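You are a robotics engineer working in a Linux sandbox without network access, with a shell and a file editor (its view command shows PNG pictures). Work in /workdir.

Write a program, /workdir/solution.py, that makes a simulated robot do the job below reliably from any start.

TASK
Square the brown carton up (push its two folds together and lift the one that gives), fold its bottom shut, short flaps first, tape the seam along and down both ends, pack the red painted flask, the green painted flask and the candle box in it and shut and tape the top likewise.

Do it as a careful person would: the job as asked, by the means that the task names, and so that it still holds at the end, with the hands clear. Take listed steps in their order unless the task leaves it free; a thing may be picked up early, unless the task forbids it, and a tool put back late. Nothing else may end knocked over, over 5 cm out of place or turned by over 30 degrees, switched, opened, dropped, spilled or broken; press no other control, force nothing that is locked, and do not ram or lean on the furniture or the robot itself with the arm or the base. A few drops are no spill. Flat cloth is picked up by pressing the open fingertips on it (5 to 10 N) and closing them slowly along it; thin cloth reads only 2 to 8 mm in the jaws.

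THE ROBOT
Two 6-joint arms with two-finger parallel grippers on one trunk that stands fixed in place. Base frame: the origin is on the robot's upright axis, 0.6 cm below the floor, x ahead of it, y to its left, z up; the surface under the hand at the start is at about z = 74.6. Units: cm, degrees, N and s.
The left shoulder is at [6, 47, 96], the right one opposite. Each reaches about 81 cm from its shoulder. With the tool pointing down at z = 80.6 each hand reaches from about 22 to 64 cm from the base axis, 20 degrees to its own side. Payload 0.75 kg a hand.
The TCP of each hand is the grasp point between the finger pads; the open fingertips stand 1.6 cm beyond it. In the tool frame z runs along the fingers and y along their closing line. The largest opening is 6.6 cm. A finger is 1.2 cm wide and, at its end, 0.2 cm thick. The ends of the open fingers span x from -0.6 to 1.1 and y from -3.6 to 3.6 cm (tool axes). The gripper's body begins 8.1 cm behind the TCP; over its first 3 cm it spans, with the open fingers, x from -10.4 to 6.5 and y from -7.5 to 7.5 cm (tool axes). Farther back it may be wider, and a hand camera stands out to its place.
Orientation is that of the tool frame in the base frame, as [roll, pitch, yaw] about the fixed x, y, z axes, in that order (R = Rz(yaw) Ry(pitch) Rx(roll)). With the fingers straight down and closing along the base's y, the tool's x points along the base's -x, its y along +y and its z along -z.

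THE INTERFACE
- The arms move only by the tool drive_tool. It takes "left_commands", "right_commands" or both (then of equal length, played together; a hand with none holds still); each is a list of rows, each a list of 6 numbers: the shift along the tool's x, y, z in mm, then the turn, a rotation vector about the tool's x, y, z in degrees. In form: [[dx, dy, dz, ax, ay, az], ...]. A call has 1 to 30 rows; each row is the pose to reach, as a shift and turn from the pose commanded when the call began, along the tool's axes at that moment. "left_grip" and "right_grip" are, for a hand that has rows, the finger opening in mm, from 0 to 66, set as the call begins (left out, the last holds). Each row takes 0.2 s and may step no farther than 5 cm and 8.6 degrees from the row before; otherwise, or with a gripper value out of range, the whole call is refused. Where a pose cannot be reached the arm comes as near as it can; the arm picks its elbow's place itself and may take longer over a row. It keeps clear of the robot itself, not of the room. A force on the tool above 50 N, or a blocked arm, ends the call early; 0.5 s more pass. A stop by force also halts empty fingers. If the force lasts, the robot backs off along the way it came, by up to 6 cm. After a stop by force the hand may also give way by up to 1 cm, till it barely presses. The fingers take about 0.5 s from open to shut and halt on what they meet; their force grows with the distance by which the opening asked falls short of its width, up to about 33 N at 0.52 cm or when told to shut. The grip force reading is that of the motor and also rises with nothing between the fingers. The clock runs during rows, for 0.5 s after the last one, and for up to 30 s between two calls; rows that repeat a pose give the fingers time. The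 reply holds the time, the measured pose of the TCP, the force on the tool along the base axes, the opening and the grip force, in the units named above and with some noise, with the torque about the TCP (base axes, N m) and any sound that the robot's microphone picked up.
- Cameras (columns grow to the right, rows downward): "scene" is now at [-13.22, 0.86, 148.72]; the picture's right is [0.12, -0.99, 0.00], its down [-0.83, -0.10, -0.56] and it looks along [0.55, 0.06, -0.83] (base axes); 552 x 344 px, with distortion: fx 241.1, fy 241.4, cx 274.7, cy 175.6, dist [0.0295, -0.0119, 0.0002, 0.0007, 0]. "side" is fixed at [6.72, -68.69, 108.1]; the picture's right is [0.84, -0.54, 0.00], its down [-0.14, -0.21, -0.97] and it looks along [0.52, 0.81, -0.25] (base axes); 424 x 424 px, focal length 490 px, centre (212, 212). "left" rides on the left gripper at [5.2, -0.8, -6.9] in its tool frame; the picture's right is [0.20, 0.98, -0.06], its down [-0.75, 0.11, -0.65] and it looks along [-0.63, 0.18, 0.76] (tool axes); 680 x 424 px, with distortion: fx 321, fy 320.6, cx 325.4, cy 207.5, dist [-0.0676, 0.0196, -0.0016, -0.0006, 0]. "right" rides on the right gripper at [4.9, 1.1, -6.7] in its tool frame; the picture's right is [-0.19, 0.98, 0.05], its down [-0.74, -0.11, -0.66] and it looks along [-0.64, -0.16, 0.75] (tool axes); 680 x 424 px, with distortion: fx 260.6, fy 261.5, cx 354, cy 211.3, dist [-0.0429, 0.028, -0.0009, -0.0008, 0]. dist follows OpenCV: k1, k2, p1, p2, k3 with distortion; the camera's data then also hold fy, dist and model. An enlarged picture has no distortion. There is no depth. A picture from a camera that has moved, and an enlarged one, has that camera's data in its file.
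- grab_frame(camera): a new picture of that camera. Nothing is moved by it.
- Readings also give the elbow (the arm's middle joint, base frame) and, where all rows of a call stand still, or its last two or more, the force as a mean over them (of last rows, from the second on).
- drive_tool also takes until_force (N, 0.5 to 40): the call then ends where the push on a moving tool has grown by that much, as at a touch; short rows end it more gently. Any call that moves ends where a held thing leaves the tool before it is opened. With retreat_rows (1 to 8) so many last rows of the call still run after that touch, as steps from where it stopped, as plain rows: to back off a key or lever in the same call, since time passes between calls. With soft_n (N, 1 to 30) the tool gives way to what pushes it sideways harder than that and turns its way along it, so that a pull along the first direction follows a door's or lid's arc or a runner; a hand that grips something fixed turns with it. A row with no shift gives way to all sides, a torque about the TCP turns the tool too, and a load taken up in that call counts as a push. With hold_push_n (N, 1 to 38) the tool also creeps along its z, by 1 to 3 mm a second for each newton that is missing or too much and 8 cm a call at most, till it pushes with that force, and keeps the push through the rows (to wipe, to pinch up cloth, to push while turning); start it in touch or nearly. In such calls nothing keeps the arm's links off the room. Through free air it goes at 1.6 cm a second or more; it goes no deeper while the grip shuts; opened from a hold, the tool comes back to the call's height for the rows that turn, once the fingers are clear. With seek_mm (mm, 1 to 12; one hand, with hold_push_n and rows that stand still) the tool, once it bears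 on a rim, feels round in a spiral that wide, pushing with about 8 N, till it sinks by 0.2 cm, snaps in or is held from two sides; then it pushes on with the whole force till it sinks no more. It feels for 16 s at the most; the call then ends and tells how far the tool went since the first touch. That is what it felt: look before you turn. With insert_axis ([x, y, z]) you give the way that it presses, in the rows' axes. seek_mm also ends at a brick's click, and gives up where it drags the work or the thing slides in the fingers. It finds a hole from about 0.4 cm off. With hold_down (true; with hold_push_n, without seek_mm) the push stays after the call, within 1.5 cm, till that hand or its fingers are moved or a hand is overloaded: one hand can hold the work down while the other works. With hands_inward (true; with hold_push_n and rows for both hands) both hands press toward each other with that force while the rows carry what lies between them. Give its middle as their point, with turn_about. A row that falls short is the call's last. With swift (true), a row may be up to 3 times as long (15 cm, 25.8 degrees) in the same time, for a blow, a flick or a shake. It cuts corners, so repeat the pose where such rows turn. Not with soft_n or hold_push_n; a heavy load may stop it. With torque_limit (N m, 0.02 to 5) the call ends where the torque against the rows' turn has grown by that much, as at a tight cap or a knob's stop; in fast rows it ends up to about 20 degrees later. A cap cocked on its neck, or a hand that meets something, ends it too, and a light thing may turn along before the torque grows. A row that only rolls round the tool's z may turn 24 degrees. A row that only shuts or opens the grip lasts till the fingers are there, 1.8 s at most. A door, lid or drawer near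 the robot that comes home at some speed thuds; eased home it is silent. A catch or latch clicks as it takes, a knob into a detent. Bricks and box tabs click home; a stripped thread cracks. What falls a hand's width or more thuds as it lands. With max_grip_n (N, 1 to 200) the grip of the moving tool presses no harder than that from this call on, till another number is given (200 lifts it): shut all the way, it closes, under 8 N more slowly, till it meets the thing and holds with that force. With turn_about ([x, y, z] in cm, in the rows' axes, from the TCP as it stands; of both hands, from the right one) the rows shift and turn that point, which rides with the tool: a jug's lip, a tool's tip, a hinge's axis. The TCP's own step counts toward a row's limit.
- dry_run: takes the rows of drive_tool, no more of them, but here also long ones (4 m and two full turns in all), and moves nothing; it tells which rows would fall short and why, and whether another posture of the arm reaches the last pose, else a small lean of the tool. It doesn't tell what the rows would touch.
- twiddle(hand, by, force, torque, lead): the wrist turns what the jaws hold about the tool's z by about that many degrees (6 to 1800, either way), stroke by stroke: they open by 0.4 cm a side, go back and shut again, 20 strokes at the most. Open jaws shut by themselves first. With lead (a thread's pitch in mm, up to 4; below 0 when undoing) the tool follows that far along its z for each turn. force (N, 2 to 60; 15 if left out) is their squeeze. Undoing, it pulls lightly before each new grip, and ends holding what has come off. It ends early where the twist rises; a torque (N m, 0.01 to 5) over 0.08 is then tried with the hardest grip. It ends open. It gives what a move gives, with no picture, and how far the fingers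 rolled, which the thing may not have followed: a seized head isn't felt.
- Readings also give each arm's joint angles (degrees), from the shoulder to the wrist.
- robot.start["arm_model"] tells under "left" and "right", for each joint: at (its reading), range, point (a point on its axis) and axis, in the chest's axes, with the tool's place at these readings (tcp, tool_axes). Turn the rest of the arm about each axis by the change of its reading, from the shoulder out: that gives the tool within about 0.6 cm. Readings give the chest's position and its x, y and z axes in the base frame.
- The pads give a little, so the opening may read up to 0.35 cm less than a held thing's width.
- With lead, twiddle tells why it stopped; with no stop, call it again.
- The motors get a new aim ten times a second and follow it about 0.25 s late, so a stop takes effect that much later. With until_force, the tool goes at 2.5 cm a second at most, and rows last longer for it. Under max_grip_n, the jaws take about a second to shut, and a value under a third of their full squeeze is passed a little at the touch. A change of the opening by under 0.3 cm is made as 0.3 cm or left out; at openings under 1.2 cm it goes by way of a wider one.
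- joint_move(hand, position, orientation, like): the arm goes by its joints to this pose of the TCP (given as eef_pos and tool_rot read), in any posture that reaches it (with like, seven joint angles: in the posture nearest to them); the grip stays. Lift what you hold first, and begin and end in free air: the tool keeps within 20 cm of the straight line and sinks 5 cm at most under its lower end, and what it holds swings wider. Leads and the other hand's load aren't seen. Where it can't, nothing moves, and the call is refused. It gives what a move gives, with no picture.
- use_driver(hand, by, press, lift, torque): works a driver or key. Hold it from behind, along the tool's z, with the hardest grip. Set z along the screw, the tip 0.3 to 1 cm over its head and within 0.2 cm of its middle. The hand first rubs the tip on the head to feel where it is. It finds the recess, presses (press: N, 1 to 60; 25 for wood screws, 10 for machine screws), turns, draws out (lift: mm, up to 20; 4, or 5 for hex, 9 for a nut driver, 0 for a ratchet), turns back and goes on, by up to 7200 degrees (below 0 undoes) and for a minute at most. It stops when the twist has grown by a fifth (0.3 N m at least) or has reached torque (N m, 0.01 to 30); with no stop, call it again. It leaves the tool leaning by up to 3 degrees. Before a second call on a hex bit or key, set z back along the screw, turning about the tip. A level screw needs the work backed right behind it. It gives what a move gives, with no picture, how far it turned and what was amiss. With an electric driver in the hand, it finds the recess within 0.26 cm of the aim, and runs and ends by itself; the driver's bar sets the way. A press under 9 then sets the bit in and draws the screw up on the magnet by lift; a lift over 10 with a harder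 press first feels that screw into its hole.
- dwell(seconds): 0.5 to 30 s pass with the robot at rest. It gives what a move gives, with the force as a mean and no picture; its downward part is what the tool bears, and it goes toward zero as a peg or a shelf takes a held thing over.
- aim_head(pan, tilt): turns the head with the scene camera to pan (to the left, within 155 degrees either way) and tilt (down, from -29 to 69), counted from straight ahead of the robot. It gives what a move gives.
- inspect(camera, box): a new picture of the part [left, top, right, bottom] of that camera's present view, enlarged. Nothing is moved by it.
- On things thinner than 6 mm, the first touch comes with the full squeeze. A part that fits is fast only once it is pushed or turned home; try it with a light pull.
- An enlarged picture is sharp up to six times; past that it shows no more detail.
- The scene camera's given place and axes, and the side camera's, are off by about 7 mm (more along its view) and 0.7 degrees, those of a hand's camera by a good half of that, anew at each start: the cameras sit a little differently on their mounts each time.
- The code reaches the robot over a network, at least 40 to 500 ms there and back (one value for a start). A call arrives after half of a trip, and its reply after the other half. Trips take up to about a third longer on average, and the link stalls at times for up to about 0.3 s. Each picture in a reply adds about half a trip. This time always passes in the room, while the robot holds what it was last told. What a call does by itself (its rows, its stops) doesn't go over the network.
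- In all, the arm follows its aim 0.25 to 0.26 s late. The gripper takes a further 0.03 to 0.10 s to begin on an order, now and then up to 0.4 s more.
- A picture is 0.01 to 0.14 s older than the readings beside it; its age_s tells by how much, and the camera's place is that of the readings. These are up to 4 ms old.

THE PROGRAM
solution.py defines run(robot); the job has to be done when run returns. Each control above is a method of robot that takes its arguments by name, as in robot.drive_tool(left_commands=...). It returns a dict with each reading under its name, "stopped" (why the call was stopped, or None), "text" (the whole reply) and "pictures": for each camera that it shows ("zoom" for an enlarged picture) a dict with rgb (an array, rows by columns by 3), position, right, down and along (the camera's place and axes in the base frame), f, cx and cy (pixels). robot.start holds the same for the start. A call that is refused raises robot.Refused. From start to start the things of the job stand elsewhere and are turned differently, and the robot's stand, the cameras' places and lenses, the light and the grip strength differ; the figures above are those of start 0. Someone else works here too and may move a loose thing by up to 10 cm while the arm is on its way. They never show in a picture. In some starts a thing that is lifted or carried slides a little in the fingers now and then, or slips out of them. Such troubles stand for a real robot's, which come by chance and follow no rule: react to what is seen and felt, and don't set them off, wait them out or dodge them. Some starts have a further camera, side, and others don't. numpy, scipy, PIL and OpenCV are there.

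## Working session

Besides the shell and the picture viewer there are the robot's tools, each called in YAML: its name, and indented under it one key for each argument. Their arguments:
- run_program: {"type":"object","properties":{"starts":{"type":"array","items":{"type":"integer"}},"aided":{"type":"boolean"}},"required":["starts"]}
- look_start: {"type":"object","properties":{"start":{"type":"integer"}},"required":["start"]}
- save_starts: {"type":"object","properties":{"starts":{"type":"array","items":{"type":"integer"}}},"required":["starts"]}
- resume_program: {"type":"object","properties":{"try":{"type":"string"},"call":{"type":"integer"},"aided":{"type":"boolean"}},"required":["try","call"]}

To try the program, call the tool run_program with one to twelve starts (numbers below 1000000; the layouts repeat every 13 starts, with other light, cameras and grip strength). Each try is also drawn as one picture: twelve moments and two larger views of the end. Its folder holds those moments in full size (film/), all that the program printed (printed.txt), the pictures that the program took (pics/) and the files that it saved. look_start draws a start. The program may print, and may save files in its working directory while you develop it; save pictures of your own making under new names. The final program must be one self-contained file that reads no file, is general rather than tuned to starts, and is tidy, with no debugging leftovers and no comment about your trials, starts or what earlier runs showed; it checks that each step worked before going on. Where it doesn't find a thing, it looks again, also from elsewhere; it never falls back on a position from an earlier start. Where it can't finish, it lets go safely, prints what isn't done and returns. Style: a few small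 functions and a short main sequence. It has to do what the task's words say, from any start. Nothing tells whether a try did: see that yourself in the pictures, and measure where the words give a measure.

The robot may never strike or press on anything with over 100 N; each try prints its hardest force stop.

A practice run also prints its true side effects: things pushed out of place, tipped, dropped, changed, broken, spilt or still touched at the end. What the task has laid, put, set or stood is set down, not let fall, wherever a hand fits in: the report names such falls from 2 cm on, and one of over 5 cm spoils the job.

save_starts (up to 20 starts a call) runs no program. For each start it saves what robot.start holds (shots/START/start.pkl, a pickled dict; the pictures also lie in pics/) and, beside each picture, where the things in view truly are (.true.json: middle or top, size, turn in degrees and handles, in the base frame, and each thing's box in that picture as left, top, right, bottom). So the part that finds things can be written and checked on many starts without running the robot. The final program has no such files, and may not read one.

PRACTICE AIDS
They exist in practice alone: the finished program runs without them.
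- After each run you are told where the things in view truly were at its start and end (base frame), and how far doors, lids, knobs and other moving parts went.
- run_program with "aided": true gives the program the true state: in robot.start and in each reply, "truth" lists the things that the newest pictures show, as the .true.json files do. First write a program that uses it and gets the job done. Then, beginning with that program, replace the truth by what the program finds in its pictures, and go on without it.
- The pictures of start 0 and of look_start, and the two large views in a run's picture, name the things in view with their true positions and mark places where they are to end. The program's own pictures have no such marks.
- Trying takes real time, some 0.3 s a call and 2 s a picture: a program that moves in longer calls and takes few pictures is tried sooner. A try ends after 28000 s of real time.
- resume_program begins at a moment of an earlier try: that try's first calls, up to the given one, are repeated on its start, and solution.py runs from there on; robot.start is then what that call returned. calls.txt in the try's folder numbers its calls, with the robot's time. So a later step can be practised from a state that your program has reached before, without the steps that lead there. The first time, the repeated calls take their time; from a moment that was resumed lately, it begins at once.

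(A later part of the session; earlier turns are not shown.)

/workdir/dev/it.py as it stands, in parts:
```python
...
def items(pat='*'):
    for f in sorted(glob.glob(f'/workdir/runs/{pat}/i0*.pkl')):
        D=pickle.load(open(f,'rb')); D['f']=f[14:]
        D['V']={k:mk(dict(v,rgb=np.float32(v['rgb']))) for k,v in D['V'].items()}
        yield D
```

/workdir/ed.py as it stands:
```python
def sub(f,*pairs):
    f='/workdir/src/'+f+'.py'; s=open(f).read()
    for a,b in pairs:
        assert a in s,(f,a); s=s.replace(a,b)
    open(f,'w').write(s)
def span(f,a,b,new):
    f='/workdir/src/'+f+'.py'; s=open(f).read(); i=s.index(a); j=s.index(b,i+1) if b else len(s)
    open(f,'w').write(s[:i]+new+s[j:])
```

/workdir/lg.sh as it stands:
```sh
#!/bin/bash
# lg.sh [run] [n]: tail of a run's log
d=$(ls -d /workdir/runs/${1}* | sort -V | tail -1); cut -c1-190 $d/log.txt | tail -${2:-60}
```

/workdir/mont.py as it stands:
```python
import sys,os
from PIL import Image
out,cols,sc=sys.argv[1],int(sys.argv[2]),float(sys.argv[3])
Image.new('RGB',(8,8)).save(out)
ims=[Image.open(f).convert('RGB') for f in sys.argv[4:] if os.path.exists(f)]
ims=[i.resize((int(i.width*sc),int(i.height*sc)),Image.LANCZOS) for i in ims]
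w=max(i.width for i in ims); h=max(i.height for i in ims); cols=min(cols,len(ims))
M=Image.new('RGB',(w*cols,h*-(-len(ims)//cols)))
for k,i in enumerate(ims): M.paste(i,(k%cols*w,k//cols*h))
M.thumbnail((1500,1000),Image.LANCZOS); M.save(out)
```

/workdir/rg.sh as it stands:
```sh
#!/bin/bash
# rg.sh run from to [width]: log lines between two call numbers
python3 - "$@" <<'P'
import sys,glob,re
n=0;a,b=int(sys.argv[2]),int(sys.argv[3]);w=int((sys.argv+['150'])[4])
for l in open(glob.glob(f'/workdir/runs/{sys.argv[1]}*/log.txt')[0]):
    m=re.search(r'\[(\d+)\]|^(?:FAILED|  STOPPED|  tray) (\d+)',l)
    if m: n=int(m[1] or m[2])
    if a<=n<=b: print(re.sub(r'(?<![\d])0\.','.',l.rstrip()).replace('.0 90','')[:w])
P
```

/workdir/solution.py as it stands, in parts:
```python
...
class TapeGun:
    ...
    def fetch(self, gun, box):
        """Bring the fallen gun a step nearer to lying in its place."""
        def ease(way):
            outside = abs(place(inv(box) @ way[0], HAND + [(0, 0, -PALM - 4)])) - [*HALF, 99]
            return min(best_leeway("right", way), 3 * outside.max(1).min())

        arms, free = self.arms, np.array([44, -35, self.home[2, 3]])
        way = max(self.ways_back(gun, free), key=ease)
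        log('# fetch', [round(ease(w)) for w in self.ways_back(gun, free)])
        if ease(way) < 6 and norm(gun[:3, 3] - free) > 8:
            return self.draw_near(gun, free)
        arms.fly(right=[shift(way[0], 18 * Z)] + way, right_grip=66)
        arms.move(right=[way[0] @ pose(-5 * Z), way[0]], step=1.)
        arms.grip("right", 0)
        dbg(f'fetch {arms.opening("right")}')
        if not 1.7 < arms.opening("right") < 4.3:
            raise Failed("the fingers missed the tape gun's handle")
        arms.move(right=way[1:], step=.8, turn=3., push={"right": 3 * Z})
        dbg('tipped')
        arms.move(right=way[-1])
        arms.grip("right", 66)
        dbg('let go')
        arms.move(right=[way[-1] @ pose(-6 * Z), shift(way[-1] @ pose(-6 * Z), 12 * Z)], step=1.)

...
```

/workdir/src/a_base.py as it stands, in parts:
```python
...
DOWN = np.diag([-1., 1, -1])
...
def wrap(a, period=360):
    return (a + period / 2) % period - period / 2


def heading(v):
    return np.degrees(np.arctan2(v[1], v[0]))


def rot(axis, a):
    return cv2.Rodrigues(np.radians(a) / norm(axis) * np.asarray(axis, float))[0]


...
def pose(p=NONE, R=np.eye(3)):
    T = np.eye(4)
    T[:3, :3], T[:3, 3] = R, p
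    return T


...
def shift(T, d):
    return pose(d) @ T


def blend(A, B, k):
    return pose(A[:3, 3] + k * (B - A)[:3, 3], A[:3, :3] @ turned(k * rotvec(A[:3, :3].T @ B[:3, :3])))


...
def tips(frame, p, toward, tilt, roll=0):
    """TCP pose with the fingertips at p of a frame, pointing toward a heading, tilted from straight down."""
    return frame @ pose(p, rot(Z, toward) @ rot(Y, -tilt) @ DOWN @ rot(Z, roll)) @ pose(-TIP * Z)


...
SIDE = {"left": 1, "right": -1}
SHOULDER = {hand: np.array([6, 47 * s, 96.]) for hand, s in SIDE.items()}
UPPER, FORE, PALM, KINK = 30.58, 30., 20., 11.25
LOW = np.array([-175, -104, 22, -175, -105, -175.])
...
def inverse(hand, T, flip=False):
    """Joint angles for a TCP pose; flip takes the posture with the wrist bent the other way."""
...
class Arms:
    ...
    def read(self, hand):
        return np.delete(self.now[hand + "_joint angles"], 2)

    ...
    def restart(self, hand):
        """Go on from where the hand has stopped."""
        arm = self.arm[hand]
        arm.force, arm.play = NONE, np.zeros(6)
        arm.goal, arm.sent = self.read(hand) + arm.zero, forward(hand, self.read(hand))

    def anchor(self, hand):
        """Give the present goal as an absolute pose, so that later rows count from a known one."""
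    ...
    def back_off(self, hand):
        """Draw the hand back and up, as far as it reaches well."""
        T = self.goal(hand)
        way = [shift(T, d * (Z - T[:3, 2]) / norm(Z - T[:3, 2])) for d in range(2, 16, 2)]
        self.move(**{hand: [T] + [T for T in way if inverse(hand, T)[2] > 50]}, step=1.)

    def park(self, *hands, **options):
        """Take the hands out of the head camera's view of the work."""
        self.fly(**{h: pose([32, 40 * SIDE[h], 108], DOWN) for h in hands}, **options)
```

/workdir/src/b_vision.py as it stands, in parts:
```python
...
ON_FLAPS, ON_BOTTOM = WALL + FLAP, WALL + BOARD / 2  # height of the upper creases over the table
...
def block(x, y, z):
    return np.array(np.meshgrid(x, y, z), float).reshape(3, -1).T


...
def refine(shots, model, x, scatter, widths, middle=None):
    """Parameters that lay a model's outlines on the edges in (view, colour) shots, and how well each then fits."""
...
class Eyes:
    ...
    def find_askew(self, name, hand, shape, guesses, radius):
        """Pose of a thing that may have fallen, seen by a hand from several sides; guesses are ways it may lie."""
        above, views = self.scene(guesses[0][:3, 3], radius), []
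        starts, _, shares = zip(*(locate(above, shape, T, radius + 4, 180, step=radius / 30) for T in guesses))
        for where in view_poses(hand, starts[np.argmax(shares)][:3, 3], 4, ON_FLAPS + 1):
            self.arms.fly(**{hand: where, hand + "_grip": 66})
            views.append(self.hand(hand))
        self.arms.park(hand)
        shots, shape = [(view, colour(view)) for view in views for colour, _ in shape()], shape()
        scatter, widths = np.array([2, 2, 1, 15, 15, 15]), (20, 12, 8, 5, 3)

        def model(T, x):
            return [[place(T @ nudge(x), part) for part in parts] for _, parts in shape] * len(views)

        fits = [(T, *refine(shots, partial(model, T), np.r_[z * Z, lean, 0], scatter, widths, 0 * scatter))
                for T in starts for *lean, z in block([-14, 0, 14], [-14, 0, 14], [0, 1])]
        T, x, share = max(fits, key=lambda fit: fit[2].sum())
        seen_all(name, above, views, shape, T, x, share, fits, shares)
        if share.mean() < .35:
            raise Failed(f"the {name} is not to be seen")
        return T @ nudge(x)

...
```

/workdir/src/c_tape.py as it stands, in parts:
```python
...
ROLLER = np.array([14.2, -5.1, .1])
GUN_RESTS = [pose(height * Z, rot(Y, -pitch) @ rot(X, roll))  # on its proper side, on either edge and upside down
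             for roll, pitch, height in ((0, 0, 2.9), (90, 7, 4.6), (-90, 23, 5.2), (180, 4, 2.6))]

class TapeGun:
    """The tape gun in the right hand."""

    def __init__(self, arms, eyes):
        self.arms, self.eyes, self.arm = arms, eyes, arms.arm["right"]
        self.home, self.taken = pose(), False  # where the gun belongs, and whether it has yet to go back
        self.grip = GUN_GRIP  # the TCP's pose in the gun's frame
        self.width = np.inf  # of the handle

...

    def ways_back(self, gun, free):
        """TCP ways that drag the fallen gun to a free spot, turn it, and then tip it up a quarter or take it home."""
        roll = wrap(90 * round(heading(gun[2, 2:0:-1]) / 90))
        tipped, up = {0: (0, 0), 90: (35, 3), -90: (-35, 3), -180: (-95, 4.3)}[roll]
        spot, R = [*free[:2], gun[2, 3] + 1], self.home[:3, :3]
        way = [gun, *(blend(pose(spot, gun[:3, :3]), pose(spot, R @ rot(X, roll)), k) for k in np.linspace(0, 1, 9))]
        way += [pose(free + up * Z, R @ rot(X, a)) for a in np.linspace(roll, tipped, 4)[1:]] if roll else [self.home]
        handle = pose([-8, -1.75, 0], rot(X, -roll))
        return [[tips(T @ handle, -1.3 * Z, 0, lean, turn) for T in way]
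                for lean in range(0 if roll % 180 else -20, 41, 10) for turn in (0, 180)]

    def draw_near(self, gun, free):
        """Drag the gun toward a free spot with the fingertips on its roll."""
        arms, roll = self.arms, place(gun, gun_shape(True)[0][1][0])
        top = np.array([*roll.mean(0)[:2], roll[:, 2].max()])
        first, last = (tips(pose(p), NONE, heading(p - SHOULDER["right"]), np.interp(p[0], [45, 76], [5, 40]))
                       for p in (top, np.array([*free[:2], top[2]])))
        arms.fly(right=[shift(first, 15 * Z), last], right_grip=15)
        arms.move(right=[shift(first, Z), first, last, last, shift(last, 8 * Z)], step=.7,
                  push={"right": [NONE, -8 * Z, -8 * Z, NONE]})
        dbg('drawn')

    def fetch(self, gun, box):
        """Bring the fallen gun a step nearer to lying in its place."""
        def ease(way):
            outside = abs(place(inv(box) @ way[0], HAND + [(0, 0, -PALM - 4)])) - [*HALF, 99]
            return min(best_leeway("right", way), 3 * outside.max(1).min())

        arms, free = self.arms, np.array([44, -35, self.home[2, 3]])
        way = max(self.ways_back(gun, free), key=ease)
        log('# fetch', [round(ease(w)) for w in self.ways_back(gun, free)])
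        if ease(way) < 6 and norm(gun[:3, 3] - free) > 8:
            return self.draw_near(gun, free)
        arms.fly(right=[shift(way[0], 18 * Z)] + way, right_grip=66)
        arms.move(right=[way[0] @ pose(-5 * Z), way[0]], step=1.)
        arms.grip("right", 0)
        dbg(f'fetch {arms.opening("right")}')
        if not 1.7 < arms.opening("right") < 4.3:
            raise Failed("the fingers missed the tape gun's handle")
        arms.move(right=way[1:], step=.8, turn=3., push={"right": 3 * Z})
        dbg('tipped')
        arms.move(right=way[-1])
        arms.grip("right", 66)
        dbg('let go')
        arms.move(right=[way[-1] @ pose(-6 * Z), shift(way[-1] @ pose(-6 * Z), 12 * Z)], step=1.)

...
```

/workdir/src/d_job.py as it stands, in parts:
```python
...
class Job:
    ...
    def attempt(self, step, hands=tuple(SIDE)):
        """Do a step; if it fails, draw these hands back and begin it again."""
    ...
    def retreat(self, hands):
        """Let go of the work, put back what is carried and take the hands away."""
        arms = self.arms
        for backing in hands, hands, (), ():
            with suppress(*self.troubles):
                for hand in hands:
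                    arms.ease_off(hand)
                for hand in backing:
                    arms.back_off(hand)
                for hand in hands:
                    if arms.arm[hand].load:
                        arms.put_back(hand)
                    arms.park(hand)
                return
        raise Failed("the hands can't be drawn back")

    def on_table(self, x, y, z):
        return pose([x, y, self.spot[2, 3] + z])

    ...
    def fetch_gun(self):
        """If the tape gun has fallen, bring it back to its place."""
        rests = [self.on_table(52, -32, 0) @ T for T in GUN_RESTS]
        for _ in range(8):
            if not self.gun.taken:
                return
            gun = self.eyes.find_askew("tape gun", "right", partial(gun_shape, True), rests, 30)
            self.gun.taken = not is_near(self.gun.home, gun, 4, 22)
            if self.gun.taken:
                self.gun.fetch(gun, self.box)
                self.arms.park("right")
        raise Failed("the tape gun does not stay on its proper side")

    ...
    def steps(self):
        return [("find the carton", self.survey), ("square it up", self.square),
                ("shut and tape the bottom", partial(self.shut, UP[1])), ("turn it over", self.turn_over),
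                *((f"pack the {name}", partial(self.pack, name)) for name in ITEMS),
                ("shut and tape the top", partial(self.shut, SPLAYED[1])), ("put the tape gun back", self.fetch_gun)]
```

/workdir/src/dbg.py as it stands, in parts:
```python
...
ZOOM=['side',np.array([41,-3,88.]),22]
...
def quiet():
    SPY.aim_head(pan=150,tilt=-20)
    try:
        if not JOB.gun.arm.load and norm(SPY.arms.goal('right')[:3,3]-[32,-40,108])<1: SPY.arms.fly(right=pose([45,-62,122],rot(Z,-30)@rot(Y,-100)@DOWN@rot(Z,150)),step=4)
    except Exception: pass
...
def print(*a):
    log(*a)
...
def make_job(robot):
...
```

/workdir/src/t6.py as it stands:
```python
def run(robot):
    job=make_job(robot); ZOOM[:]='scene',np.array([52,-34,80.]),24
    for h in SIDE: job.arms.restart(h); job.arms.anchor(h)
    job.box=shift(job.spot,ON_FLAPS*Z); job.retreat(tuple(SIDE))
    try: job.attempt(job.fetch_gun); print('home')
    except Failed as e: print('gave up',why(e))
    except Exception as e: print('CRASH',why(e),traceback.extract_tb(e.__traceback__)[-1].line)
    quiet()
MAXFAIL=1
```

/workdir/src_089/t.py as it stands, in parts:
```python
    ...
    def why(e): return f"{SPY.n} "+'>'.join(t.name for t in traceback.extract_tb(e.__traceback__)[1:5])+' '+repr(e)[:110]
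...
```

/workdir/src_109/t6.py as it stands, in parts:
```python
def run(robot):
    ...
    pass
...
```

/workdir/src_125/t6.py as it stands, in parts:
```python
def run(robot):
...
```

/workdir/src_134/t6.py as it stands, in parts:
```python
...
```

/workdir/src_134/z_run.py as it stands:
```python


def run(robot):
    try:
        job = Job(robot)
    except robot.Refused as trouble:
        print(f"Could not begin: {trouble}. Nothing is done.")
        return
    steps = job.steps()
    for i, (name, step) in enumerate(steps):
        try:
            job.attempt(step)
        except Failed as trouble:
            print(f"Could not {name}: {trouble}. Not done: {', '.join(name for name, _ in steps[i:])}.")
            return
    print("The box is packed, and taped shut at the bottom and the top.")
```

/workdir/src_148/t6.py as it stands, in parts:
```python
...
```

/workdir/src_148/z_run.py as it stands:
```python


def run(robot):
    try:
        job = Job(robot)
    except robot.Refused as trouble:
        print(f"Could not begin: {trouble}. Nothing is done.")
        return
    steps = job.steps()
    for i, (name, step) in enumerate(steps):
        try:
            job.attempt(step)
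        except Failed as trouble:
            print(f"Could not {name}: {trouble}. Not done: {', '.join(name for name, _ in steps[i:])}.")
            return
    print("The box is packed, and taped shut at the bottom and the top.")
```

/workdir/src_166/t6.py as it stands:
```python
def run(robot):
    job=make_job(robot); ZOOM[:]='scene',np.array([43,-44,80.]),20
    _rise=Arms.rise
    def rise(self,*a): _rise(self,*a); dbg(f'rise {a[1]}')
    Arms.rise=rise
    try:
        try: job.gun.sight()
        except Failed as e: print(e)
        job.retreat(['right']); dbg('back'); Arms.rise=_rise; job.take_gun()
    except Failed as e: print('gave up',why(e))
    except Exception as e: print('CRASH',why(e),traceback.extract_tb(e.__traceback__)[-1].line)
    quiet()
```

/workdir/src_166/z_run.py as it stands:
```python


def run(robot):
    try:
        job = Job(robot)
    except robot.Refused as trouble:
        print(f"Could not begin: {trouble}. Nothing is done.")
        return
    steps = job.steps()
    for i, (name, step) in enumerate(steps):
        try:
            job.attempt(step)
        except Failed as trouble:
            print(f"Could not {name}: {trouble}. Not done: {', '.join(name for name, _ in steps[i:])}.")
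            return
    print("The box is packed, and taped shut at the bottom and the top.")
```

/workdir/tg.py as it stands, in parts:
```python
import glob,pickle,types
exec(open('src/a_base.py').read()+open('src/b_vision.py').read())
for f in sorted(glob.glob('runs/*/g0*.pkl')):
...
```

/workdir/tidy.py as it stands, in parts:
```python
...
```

```bash
cd /workdir && ./lg.sh 174 ; python3 mont.py /tmp/b.png 3 0.8 $(ls runs/174_start167/d*.jpg | grep -v a.jpg)
```

```text
  jm left 63 0.0,0.0,0.0,0.0,0.0,0.0 moved 0.0,0.0,0.0,0.0,0.0,0.0 other 0.0
  jm right 64 0.0,0.0,0.0,0.0,0.0,0.0 moved 0.0,0.0,0.0,0.0,0.1,0.0 other 0.0
  jm left 65 0.0,0.0,0.0,0.0,0.0,0.0 moved 0.0,0.0,0.0,0.0,0.0,0.0 other 0.0
  jm right 67 0.0,0.0,0.0,0.0,0.0,0.0 moved 0.0,0.0,0.0,0.0,0.0,0.0 other 0.0
# askew tape gun [82] 71.2,-35.4,76.9 h-165 pitch 3 roll -178 true 70.3,-35.7,76.6 above 0.33,0.21,0.28,0.56 fits 0.35,0.16,0.17,0.46
# fetch [-99, -99, -99, -99, -99, -99, -99, -99, -99, -99, -15, -99, -24, -99]
drawn [87] C 44.4,1.4,86.0 142.0 90 W90 b87,87,52,52 t1,-,0,0 l-0.1,0.1,0.1 r-0.1,0.2,0.1  
# askew tape gun [98] 48.6,-37.0,77.1 h176 pitch -0 roll -180 true 47.9,-37.0,76.8 above 0.25,0.17,0.35,0.47 fits 0.39,0.08,0.15,0.50
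# fetch [19, -99, 12, -99, 8, -99, 6, -99, 1, -99, -12, -99, -20, -99]
fetch 2.18 [103] t1,0,0,0 r0.1,0.1,-0.1 
tipped [108] r-0.2,0.0,-0.1 
let go [111] r0.0,-0.1,-0.1 
# askew tape gun [123] 42.5,-35.7,78.9 h7 pitch 22 roll -91 true 41.7,-36.0,78.7 above 0.25,0.37,0.75,0.18 fits 0.43,0.43,0.69,0.42
# fetch [2, -99, 4, -99, -2, -99, 8, -99, 17, -99]
  jm right 124 0.0,0.4,-0.2,0.2,0.2,0.0 moved 0.0,0.1,-0.1,0.1,0.1,-0.1 other 0.0
  TXT 126 right hand out of reach, : row 13 (row 13: the arm would meet the robot's body; short by 0.6 cm and 0.0 degrees)
FAILED 126 fetch_gun>fetch>move>drive>drive the place is out of reach
failed [127] r-3.3,-0.5,6.5 
  jm left 128 0.0,0.0,0.0,0.0,0.0,0.0 moved 0.0,0.0,0.0,0.0,-0.1,0.0 other 0.0
  jm right 130 0.0,0.0,0.0,0.0,0.0,0.0 moved -0.1,0.0,0.0,-0.3,0.2,-0.2 other 0.0
# LIMIT right 64,-19,176,72,-50,-30 jump 5 attempt self.retreat(hands)
  jm left 135 0.0,0.0,0.0,0.0,0.0,0.0 moved 0.0,-0.1,0.1,0.0,-0.2,0.0 other 0.0
  jm right 137 0.0,0.0,0.0,0.0,0.0,0.0 moved -0.3,-0.3,-0.1,0.0,0.4,-0.1 other 0.0
  jm left 140 0.0,0.0,0.0,0.0,0.0,0.0 moved 0.0,0.1,-0.1,0.0,0.0,0.0 other 0.0
  jm right 142 0.0,0.0,0.0,0.0,0.0,0.0 moved 0.0,0.0,0.0,-0.1,0.0,0.2 other 0.0
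  jm left 145 0.0,0.0,0.0,0.0,0.0,0.0 moved 0.0,0.0,0.2,0.0,-0.1,0.1 other 0.0
  jm right 147 0.0,0.0,0.0,0.0,0.0,0.0 moved -0.2,0.0,-0.1,0.0,0.1,0.0 other 0.0
gave up 149 attempt>retreat the hands can't be drawn back
```

View /tmp/b.png

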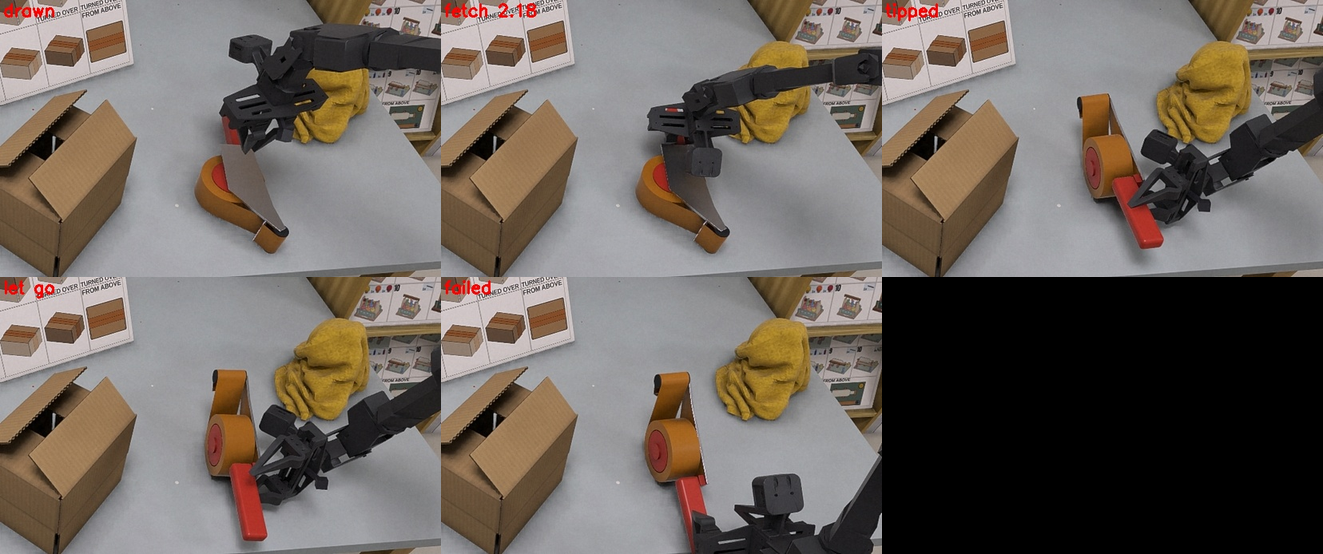

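```bash
cd /workdir && python3 - <<'E'
exec(open('ed.py').read())
span('c_tape',"GUN_RESTS = [","class TapeGun",'''GUN_RESTS = {roll: pose(up * Z, rot(Y, -pitch) @ rot(X, roll))  # on its proper side, on either edge and upside down
             for roll, pitch, up in ((0, 0, 0), (90, 7, 1.7), (-90, 22, 2), (-180, 2, -.2))}


''')
span('c_tape',"    def ways_back(self","    def draw_near(",'''    def ways_back(self, gun, free):
        """TCP ways that drag the fallen gun to a free spot, turn it, and then tip it up a quarter or take it home."""
        roll, spot = wrap(90 * round(heading(gun[2, 2:0:-1]) / 90)), pose(free + Z, self.home[:3, :3])
        tipped, up = {90: (35, 2), -90: (-35, 2)}.get(roll, (-95, 3.3))
        rest, end = spot @ GUN_RESTS[roll], spot @ pose(up * Z, rot(X, tipped)) if roll else self.home
        way = [gun, *(blend(pose(rest[:3, 3], gun[:3, :3]), rest, k / 8) for k in range(9)), blend(rest, end, .5), end]
        handle = pose([-8, -1.75, 0], rot(X, -roll))
        return [[tips(T @ handle, -1.3 * Z, 0, lean + 20 * (roll == 90), turn) for T in way]
                for lean in range(-20, 21, 10) for turn in (0, 180)]

''')
sub('c_tape',("np.array([44, -35, self","np.array([48, -33, self"))
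sub('d_job',("self.on_table(52, -32, 0) @ T for T in GUN_RESTS]","self.on_table(52, -32, 2.9) @ T for T in GUN_RESTS.values()]"),
("for backing in hands, hands, (), ():","for leave in arms.back_off, arms.back_off, arms.anchor, arms.swing_away:"),
("""                for hand in backing:
                    arms.back_off(hand)""","""                for hand in hands:
                    leave(hand)"""))
sub('a_base',("""    def park(self""",'''    def swing_away(self, hand):
        """Leave it to the robot to find a way out of an awkward posture."""
        self.arm[hand].goal = inverse(hand, PARKED[hand])
        self.anchor(hand)

    def park(self'''),("{h: pose([32, 40 * SIDE[h], 108], DOWN) for h in hands}","{hand: PARKED[hand] for hand in hands}"),
("UPPER, FORE, PALM","PARKED = {hand: pose([32, 40 * s, 108], DOWN) for hand, s in SIDE.items()}\nUPPER, FORE, PALM"))
E
./mk.sh src/t6.py 168_start167 59
```

```text
(no output)
```

resume_program:
  try: "166_start167"
  call: 226
  aided: true

```text
start 167: the program ran to its end; ended at 876 s after 89 calls; force stops 0; side effects: none; picture: runs/175_start167/film.png
truly, at the start (base frame, cm): red painted flask middle [42.8, 31.7, 76.0], turned 88.0 degrees; brown carton inside top [36.4, -4.2, 81.7], turned -57.0 degrees; green painted flask middle [34.8, 27.9, 76.0], turned 94.0 degrees; candle box middle [49.9, 33.0, 76.0], turned 89.0 degrees; brown carton left bottom flap middle [31.7, -4.3, 74.7], turned to 0.0 degrees (shut 90.0, open 0.0); brown carton left wall middle [38.4, 0.0, 74.7], turned to 2.0 degrees (shut 90.0, open 0.0); brown carton front bottom flap middle [32.7, -6.6, 74.1], turned to 0.0 degrees (shut 90.0, open 0.0); brown carton left top flap middle [45.1,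 4.3, 74.7], turned to 0.0 degrees (shut 90.0, open 0.0); brown carton front top flap middle [46.8, 2.4, 74.1], turned to 0.0 degrees (shut 90.0, open 0.0); order tray middle [42.7, 29.9, 74.7], turned -87.0 degrees; brown carton back bottom flap middle [40.8, -19.2, 75.0], turned to 0.0 degrees (shut 90.0, open 0.0); brown carton back wall middle [47.8, -14.7, 75.0], turned to 178.0 degrees (shut 90.0, open 0.0); brown carton right bottom flap middle [42.4, -21.2, 74.3], turned to -0.0 degrees (shut 90.0, open 0.0); brown carton back top flap middle [54.9, -10.2, 75.0], turned to 0.0 degrees (shut 90.0, open 0.0); brown carton right top flap middle [55.9, -12.6, 74.3], turned to -0.0 degrees (shut 90.0, open 0.0); checked cloth middle [56.2, 57.1, 75.9], its own corners [[62.9, 57.8, 77.0], [62.9, 50.2, 74.0], [63.2, 52.2, 76.8], [50.5, 67.2, 74.0]], 22% lying open
truly, at the end (base frame, cm): brown carton middle [44.4, 1.4, 86.0], turned 142.0 degrees; red painted flask middle [42.8, 31.7, 76.0], turned 88.0 degrees; green painted flask middle [34.8, 27.9, 76.0], turned 94.0 degrees; candle box middle [49.9, 33.0, 76.0], turned 89.0 degrees; order tray middle [42.7, 29.9, 74.7], turned -87.0 degrees; brown carton right wall middle [31.7, 1.5, 86.0], turned to 89.9 degrees (shut 90.0, open 0.0); checked cloth middle [56.2, 57.1, 75.9], its own corners [[62.9, 57.8, 77.0], [62.9, 50.2, 74.0], [63.2, 52.2, 76.8], [50.5, 67.2, 74.0]], 22% lying open; brown carton right bottom flap middle [34.7, -0.8, 90.4], turned to 87.1 degrees (shut 90.0, open 0.0); brown carton front bottom flap middle [42.6, -1.0, 93.0], turned to 51.6 degrees (shut 90.0, open 0.0)
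truly, parts that move: brown carton left bottom flap turns from 90 (shut) to 0 (open) degrees: 0 at the start, 0 to 87.1 on the way, 87.1 at the end; brown carton left wall turns from 90 (shut) to 0 (open) degrees: 2 at the start, 2 to 89.9 on the way, 89.9 at the end; brown carton front bottom flap turns from 90 (shut) to 0 (open) degrees: 0 at the start, 0 to 51.6 on the way, 51.6 at the end; brown carton left top flap turns from 90 (shut) to 0 (open) degrees: 0 at the start, 0 to 0.9 on the way, 0.9 at the end; brown carton front top flap turns from 90 (shut) to 0 (open) degrees: 0 at the start, 0 to 0.5 on the way, 0.5 at the end; brown carton back bottom flap turns from 90 (shut) to 0 (open) degrees: 0 at the start, 0 to 51.6 on the way, 51.6 at the end; brown carton back wall turns from 90 (shut) to 0 (open) degrees: 178 at the start, 90.1 to 178 on the way, 90.1 at the end; brown carton right bottom flap turns from 90 (shut) to 0 (open) degrees: -0 at the start, -0 to 87.1 on the way, 87.1 at the end
home
```

```bash
cd /workdir && ./lg.sh 175 | grep -v jm; python3 mont.py /tmp/b.png 4 0.6 $(ls runs/175_start167/d*.jpg | grep -v a.jpg); sed -n 212,232p runs/166_start170/calls.txt; cat runs/166_start170/printed.txt
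```

```text
# askew tape gun [82] 71.1,-35.5,77.0 h-165 pitch 3 roll -177 true 70.3,-35.7,76.6 above 0.33,0.21,0.31,0.48 fits 0.33,0.16,0.20,0.44
# fetch [-99, -99, -99, -99, -99, -99, -99, -99, -99, -99]
drawn [87] C 44.4,1.4,86.0 142.0 90 W90 b87,87,52,52 t1,-,0,0 l-0.1,0.1,0.1 r-0.1,0.1,-0.0  
# askew tape gun [98] 52.6,-36.3,77.0 h164 pitch -1 roll -179 true 51.9,-36.3,76.8 above 0.25,0.17,0.19,0.32 fits 0.29,0.19,0.21,0.44
# fetch [20, -99, 23, -99, 19, -99, 10, -99, -99, -99]
fetch 2.18 [103] t1,0,0,0 r0.3,0.0,-0.1 
tipped [108] r-0.2,0.0,-0.2 
let go [111] r-0.0,-0.1,-0.3 
# askew tape gun [123] 46.0,-35.1,79.2 h-4 pitch 21 roll -89 true 45.3,-35.3,78.8 above 0.17,0.40,0.80,0.25 fits 0.24,0.32,0.67,0.32
# fetch [31, -99, 18, -99, 8, -99, -99, -99, 21, -99]
fetch 3.37 [127] r-0.4,0.0,-0.3 
tipped [130] r-0.1,-0.1,-0.1 
let go [133] r-0.1,-0.1,-0.3 
# askew tape gun [145] 49.0,-36.1,77.0 h3 pitch -1 roll -0 true 48.1,-36.4,76.8 above 0.75,0.40,0.44,0.40 fits 0.65,0.36,0.26,0.61
home
212 531.7 s drive_tool
213 535.0 s drive_tool
214 539.4 s drive_tool
215 540.3 s joint_move
216 546.9 s drive_tool
217 549.1 s drive_tool
218 552.7 s drive_tool
219 553.8 s drive_tool
220 554.8 s drive_tool
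221 555.8 s drive_tool
222 556.8 s drive_tool
223 557.6 s drive_tool
224 558.5 s drive_tool
225 559.3 s joint_move
226 560.7 s drive_tool
227 561.5 s joint_move
228 563.1 s drive_tool
229 567.8 s drive_tool
230 572.4 s drive_tool
231 574.0 s drive_tool
232 578.1 s drive_tool
Trying again at 578 s: stopped in row 1 (right hand): the force on the tool passed its limit at 50 N (the readings are from after the stop); the commanded pose is now the measured one.
The box is packed, and taped shut at the bottom and the top.
```

View /tmp/b.png

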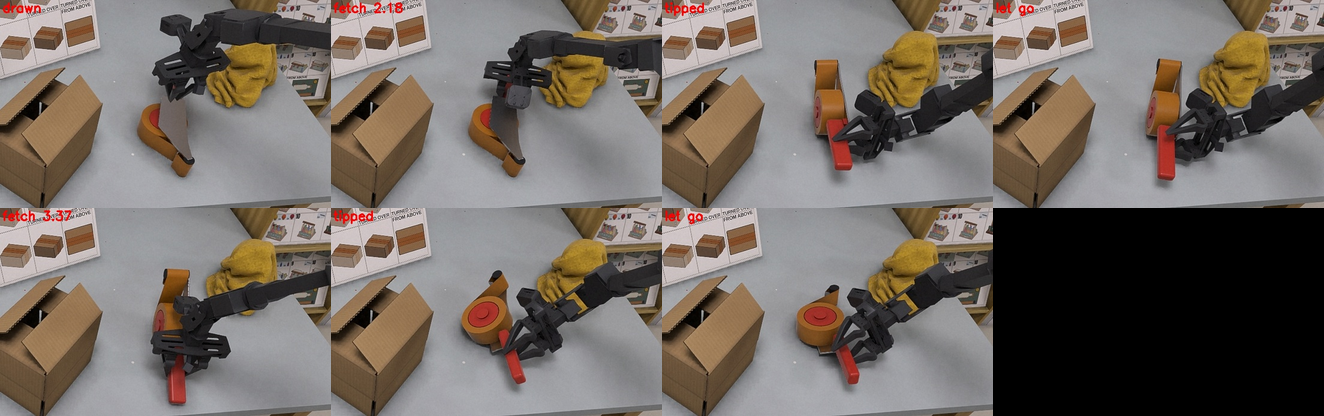

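```bash
cd /workdir && python3 - <<'E'
exec(open('ed.py').read())
sub('b_vision',("""        fits = [(T, *refine(shots, partial(model, T), np.r_[z * Z, lean, 0], scatter, widths, 0 * scatter))
                for T in starts for *lean, z in block([-14, 0, 14], [-14, 0, 14], [0, 1])]
        T, x, share = max(fits, key=lambda fit: fit[2].sum())
""","""        fits = [(T, *refine(shots, partial(model, T), np.r_[z * Z, lean, 0], scatter, widths, 0 * scatter), share)
                for T, share in zip(starts, shares) for *lean, z in block([-14, 0, 14], [-14, 0, 14], [0, 1])]
        T, x, share, _ = max(fits, key=lambda fit: fit[2].mean() + fit[3])
"""),("if share.mean() < .35:","if share.mean() < .32:"))
E
cat src/t.py; sed -i 's/LAST=8/LAST=9/' src/t.py
cat > src/t6.py <<'E'
def run(robot):
    job=make_job(robot); ZOOM[:]='scene',np.array([48,-22,80.]),28
    for h in SIDE: job.arms.restart(h); job.arms.anchor(h)
    job.box=shift(job.spot,ON_FLAPS*Z); job.retreat(tuple(SIDE))
    try:
        job.attempt(job.fetch_gun); print('home',SPY.n); ZOOM[0]=None
        for n,s in job.steps()[2:4]: job.attempt(s); print(n,SPY.n)
    except Failed as e: print('gave up',why(e))
    except Exception as e: print('CRASH',why(e),traceback.extract_tb(e.__traceback__)[-1].line)
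    quiet()
MAXFAIL=2
E
./mk.sh src/t6.py 168_start168 59
```

```text
def run(robot):
    job=make_job(robot); steps=job.steps(); ZOOM[1:]=np.array([40,-6,86.]),22
    try:
        for job.at in range(job.at,LAST):
            log('==',steps[job.at][0],SPY.n+1); SPY.dwell(seconds=.5)
            job.attempt(steps[job.at][1])
        print('all done')
    except Failed as e: print('gave up',e)
    except Exception as e: print('CRASH',why(e),traceback.extract_tb(e.__traceback__)[-1].line)
    quiet()
LAST=8
```

resume_program:
  try: "166_start168"
  call: 218
  aided: true

```text
start 168: the program ran to its end; ended at 993 s after 171 calls; force stops 0; side effects: none; picture: runs/176_start168/film.png
truly, at the start (base frame, cm): brown carton middle [44.7, -6.1, 73.2], turned -109.0 degrees; red painted flask middle [39.6, 21.5, 75.0], turned 97.0 degrees; brown carton inside top [41.0, -4.8, 80.8], turned -109.0 degrees; green painted flask middle [48.5, 21.8, 75.0], turned -93.0 degrees; candle box middle [56.3, 21.0, 74.9], turned 81.0 degrees; brown carton back wall middle [39.7, -20.2, 74.1], turned to 178.0 degrees (shut 90.0, open 0.0); brown carton back bottom flap middle [31.8, -17.4, 74.1], turned to 0.0 degrees (shut 90.0, open 0.0); brown carton left wall middle [45.6, -3.7, 73.8], turned to 2.0 degrees (shut 90.0, open 0.0); brown carton front bottom flap middle [36.8, -3.3, 73.2], turned to 0.0 degrees (shut 90.0, open 0.0); brown carton left bottom flap middle [38.0, -1.1, 73.8], turned to 0.0 degrees (shut 90.0, open 0.0); brown carton back top flap middle [47.7, -23.0, 74.1], turned to 0.0 degrees (shut 90.0, open 0.0); brown carton front top flap middle [52.6, -8.9, 73.2], turned to 0.0 degrees (shut 90.0, open 0.0); brown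 carton left top flap middle [53.1, -6.4, 73.8], turned to 0.0 degrees (shut 90.0, open 0.0); order tray middle [47.0, 22.2, 73.8], turned -90.0 degrees; red tape gun middle [44.5, -45.8, 75.9], turned -10.0 degrees; leaflet middle [76.8, -13.4, 86.3], turned -92.0 degrees
truly, at the end (base frame, cm): brown carton middle [45.2, 4.0, 77.7], turned -37.0 degrees; red painted flask middle [39.6, 21.5, 75.0], turned 97.0 degrees; brown carton inside top [40.6, -2.2, 73.8], turned -37.0 degrees; green painted flask middle [48.5, 21.8, 75.0], turned -93.0 degrees; candle box middle [56.3, 21.0, 74.9], turned 81.0 degrees; order tray middle [47.0, 22.2, 73.8], turned -90.0 degrees; brown carton left top flap middle [32.7, 3.8, 85.7], turned to 0.0 degrees (shut 90.0, open 0.0); brown carton front top flap middle [45.2, 4.0, 86.1], turned to 0.3 degrees (shut 90.0, open 0.0)
truly, parts that move: brown carton back wall turns from 90 (shut) to 0 (open) degrees: 178 at the start, 92.1 to 178 on the way, 92.3 at the end; brown carton back bottom flap turns from 90 (shut) to 0 (open) degrees: 0 at the start, 0 to 90.3 on the way, 90.2 at the end; brown carton left wall turns from 90 (shut) to 0 (open) degrees: 2 at the start, 2 to 87.9 on the way, 87.7 at the end; brown carton front bottom flap turns from 90 (shut) to 0 (open) degrees: 0 at the start, 0 to 90.3 on the way, 90.2 at the end; brown carton left bottom flap turns from 90 (shut) to 0 (open) degrees: 0 at the start, 0 to 90 on the way, 89.9 at the end; brown carton back top flap turns from 90 (shut) to 0 (open) degrees: 0 at the start, -13.5 to 1.2 on the way, -0 at the end; brown carton front top flap turns from 90 (shut) to 0 (open) degrees: 0 at the start, 0 to 0.3 on the way, 0.3 at the end; brown carton left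 top flap turns from 90 (shut) to 0 (open) degrees: 0 at the start, 0 to 0 on the way, 0 at the end
  TXT 87 the right forearm leant on something, up to 17 N
  TXT 89 the right forearm leant on something, up to 18 N
home 126
shut and tape the bottom 206
turn it over 227
```

```bash
cd /workdir && ./rg.sh 176 60 130 | grep -v jm; python3 mont.py /tmp/b.png 3 0.8 $(ls runs/176_start168/d0[01]??.jpg | head -6)
```

```text
# askew tape gun [81] 45.1,-33.3,77.1 h-63 pitch 6 roll 91 true 45.7,-33.0,77.6 above .21,.82,.30,.14 fits .63,.86,.67,.58
# fetch [16, 12, 12, 10, 8, 8, 4, 4, 1, 1]
fetch 3.36 [85] C 44.9,1.7,85.1 144 W88 b90,90,90,90 t0,0,-,1 l-.1,.1,.1 r-.4,-.2,-.1
  TXT 87 the right forearm leant on something, up to 17 N
tipped [88] C 46.0,3.2,85.0 144 t0,0,-,-13 r.5,.4,.8
  TXT 89 the right forearm leant on something, up to 18 N
let go [91] t0,0,-,-14 r.7,.3,.8
# askew tape gun [103] 44.4,-34.2,75.7 h8 pitch -1 roll -2 true 45.0,-33.9,75.9 above .71,.39,.37,.41 fits .65,.36,.24,.58
# fetch [34, 2, 37, 4, 24, 8, 9, 9, 1, 1]
fetch 2.17 [107] C 45.6,5.9,85.1 151 t0,0,-,0 l-.1,.1,.0 r-.3,-.0,-.4
tipped [110] r.1,.2,.0
let go [113] r.0,-.0,-.0
# askew tape gun [126] 44.3,-46.1,75.8 h-10 pitch -1 roll -2 true 45.0,-45.7,75.9 above .67,.27,.30,.37 fits .65,.31,.30,.59
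home 126
# box [128] 41.6,-.9,89.6 151 (93,90,93,90) s.76
```

View /tmp/b.png

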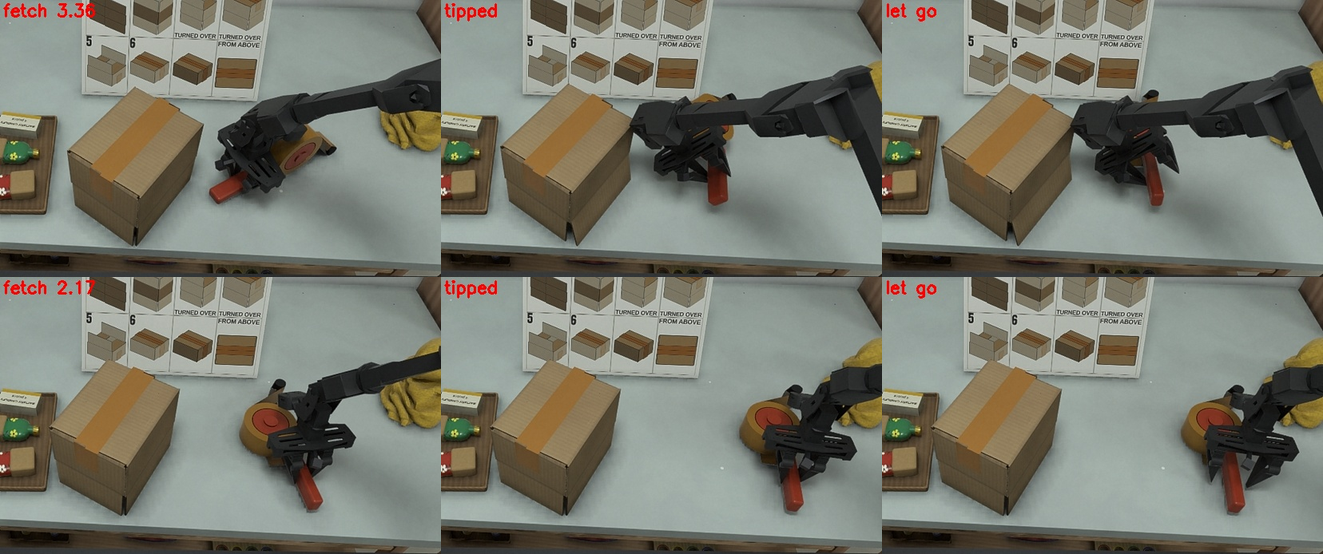

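```bash
cd /workdir && python3 - <<'E'
exec(open('ed.py').read())
sub('c_tape',("tipped, up = {90: (35, 2), -90: (-35, 2)}.get(roll, (-95, 3.3))","tipped, where = {90: (38, [-4, -9, 2]), -90: (-35, 2 * Z)}.get(roll, (-95, 3.3 * Z))"),
("spot @ pose(up * Z, rot(X, tipped))","spot @ pose(where, rot(X, tipped))"),
("[way[-1] @ pose(-6 * Z), shift(way[-1] @ pose(-6 * Z), 12 * Z)]","[shift(way[-1] @ pose(-4 * Z), up * Z) for up in (0, 14)]"))
E
python3 tidy.py; wc -l solution.py; cp solution.py sol_177.py; cp -r src src_177
```

```text
undefined set() unused {'run', '_', '__init__'} lines 1580 long []
1580 solution.py
```

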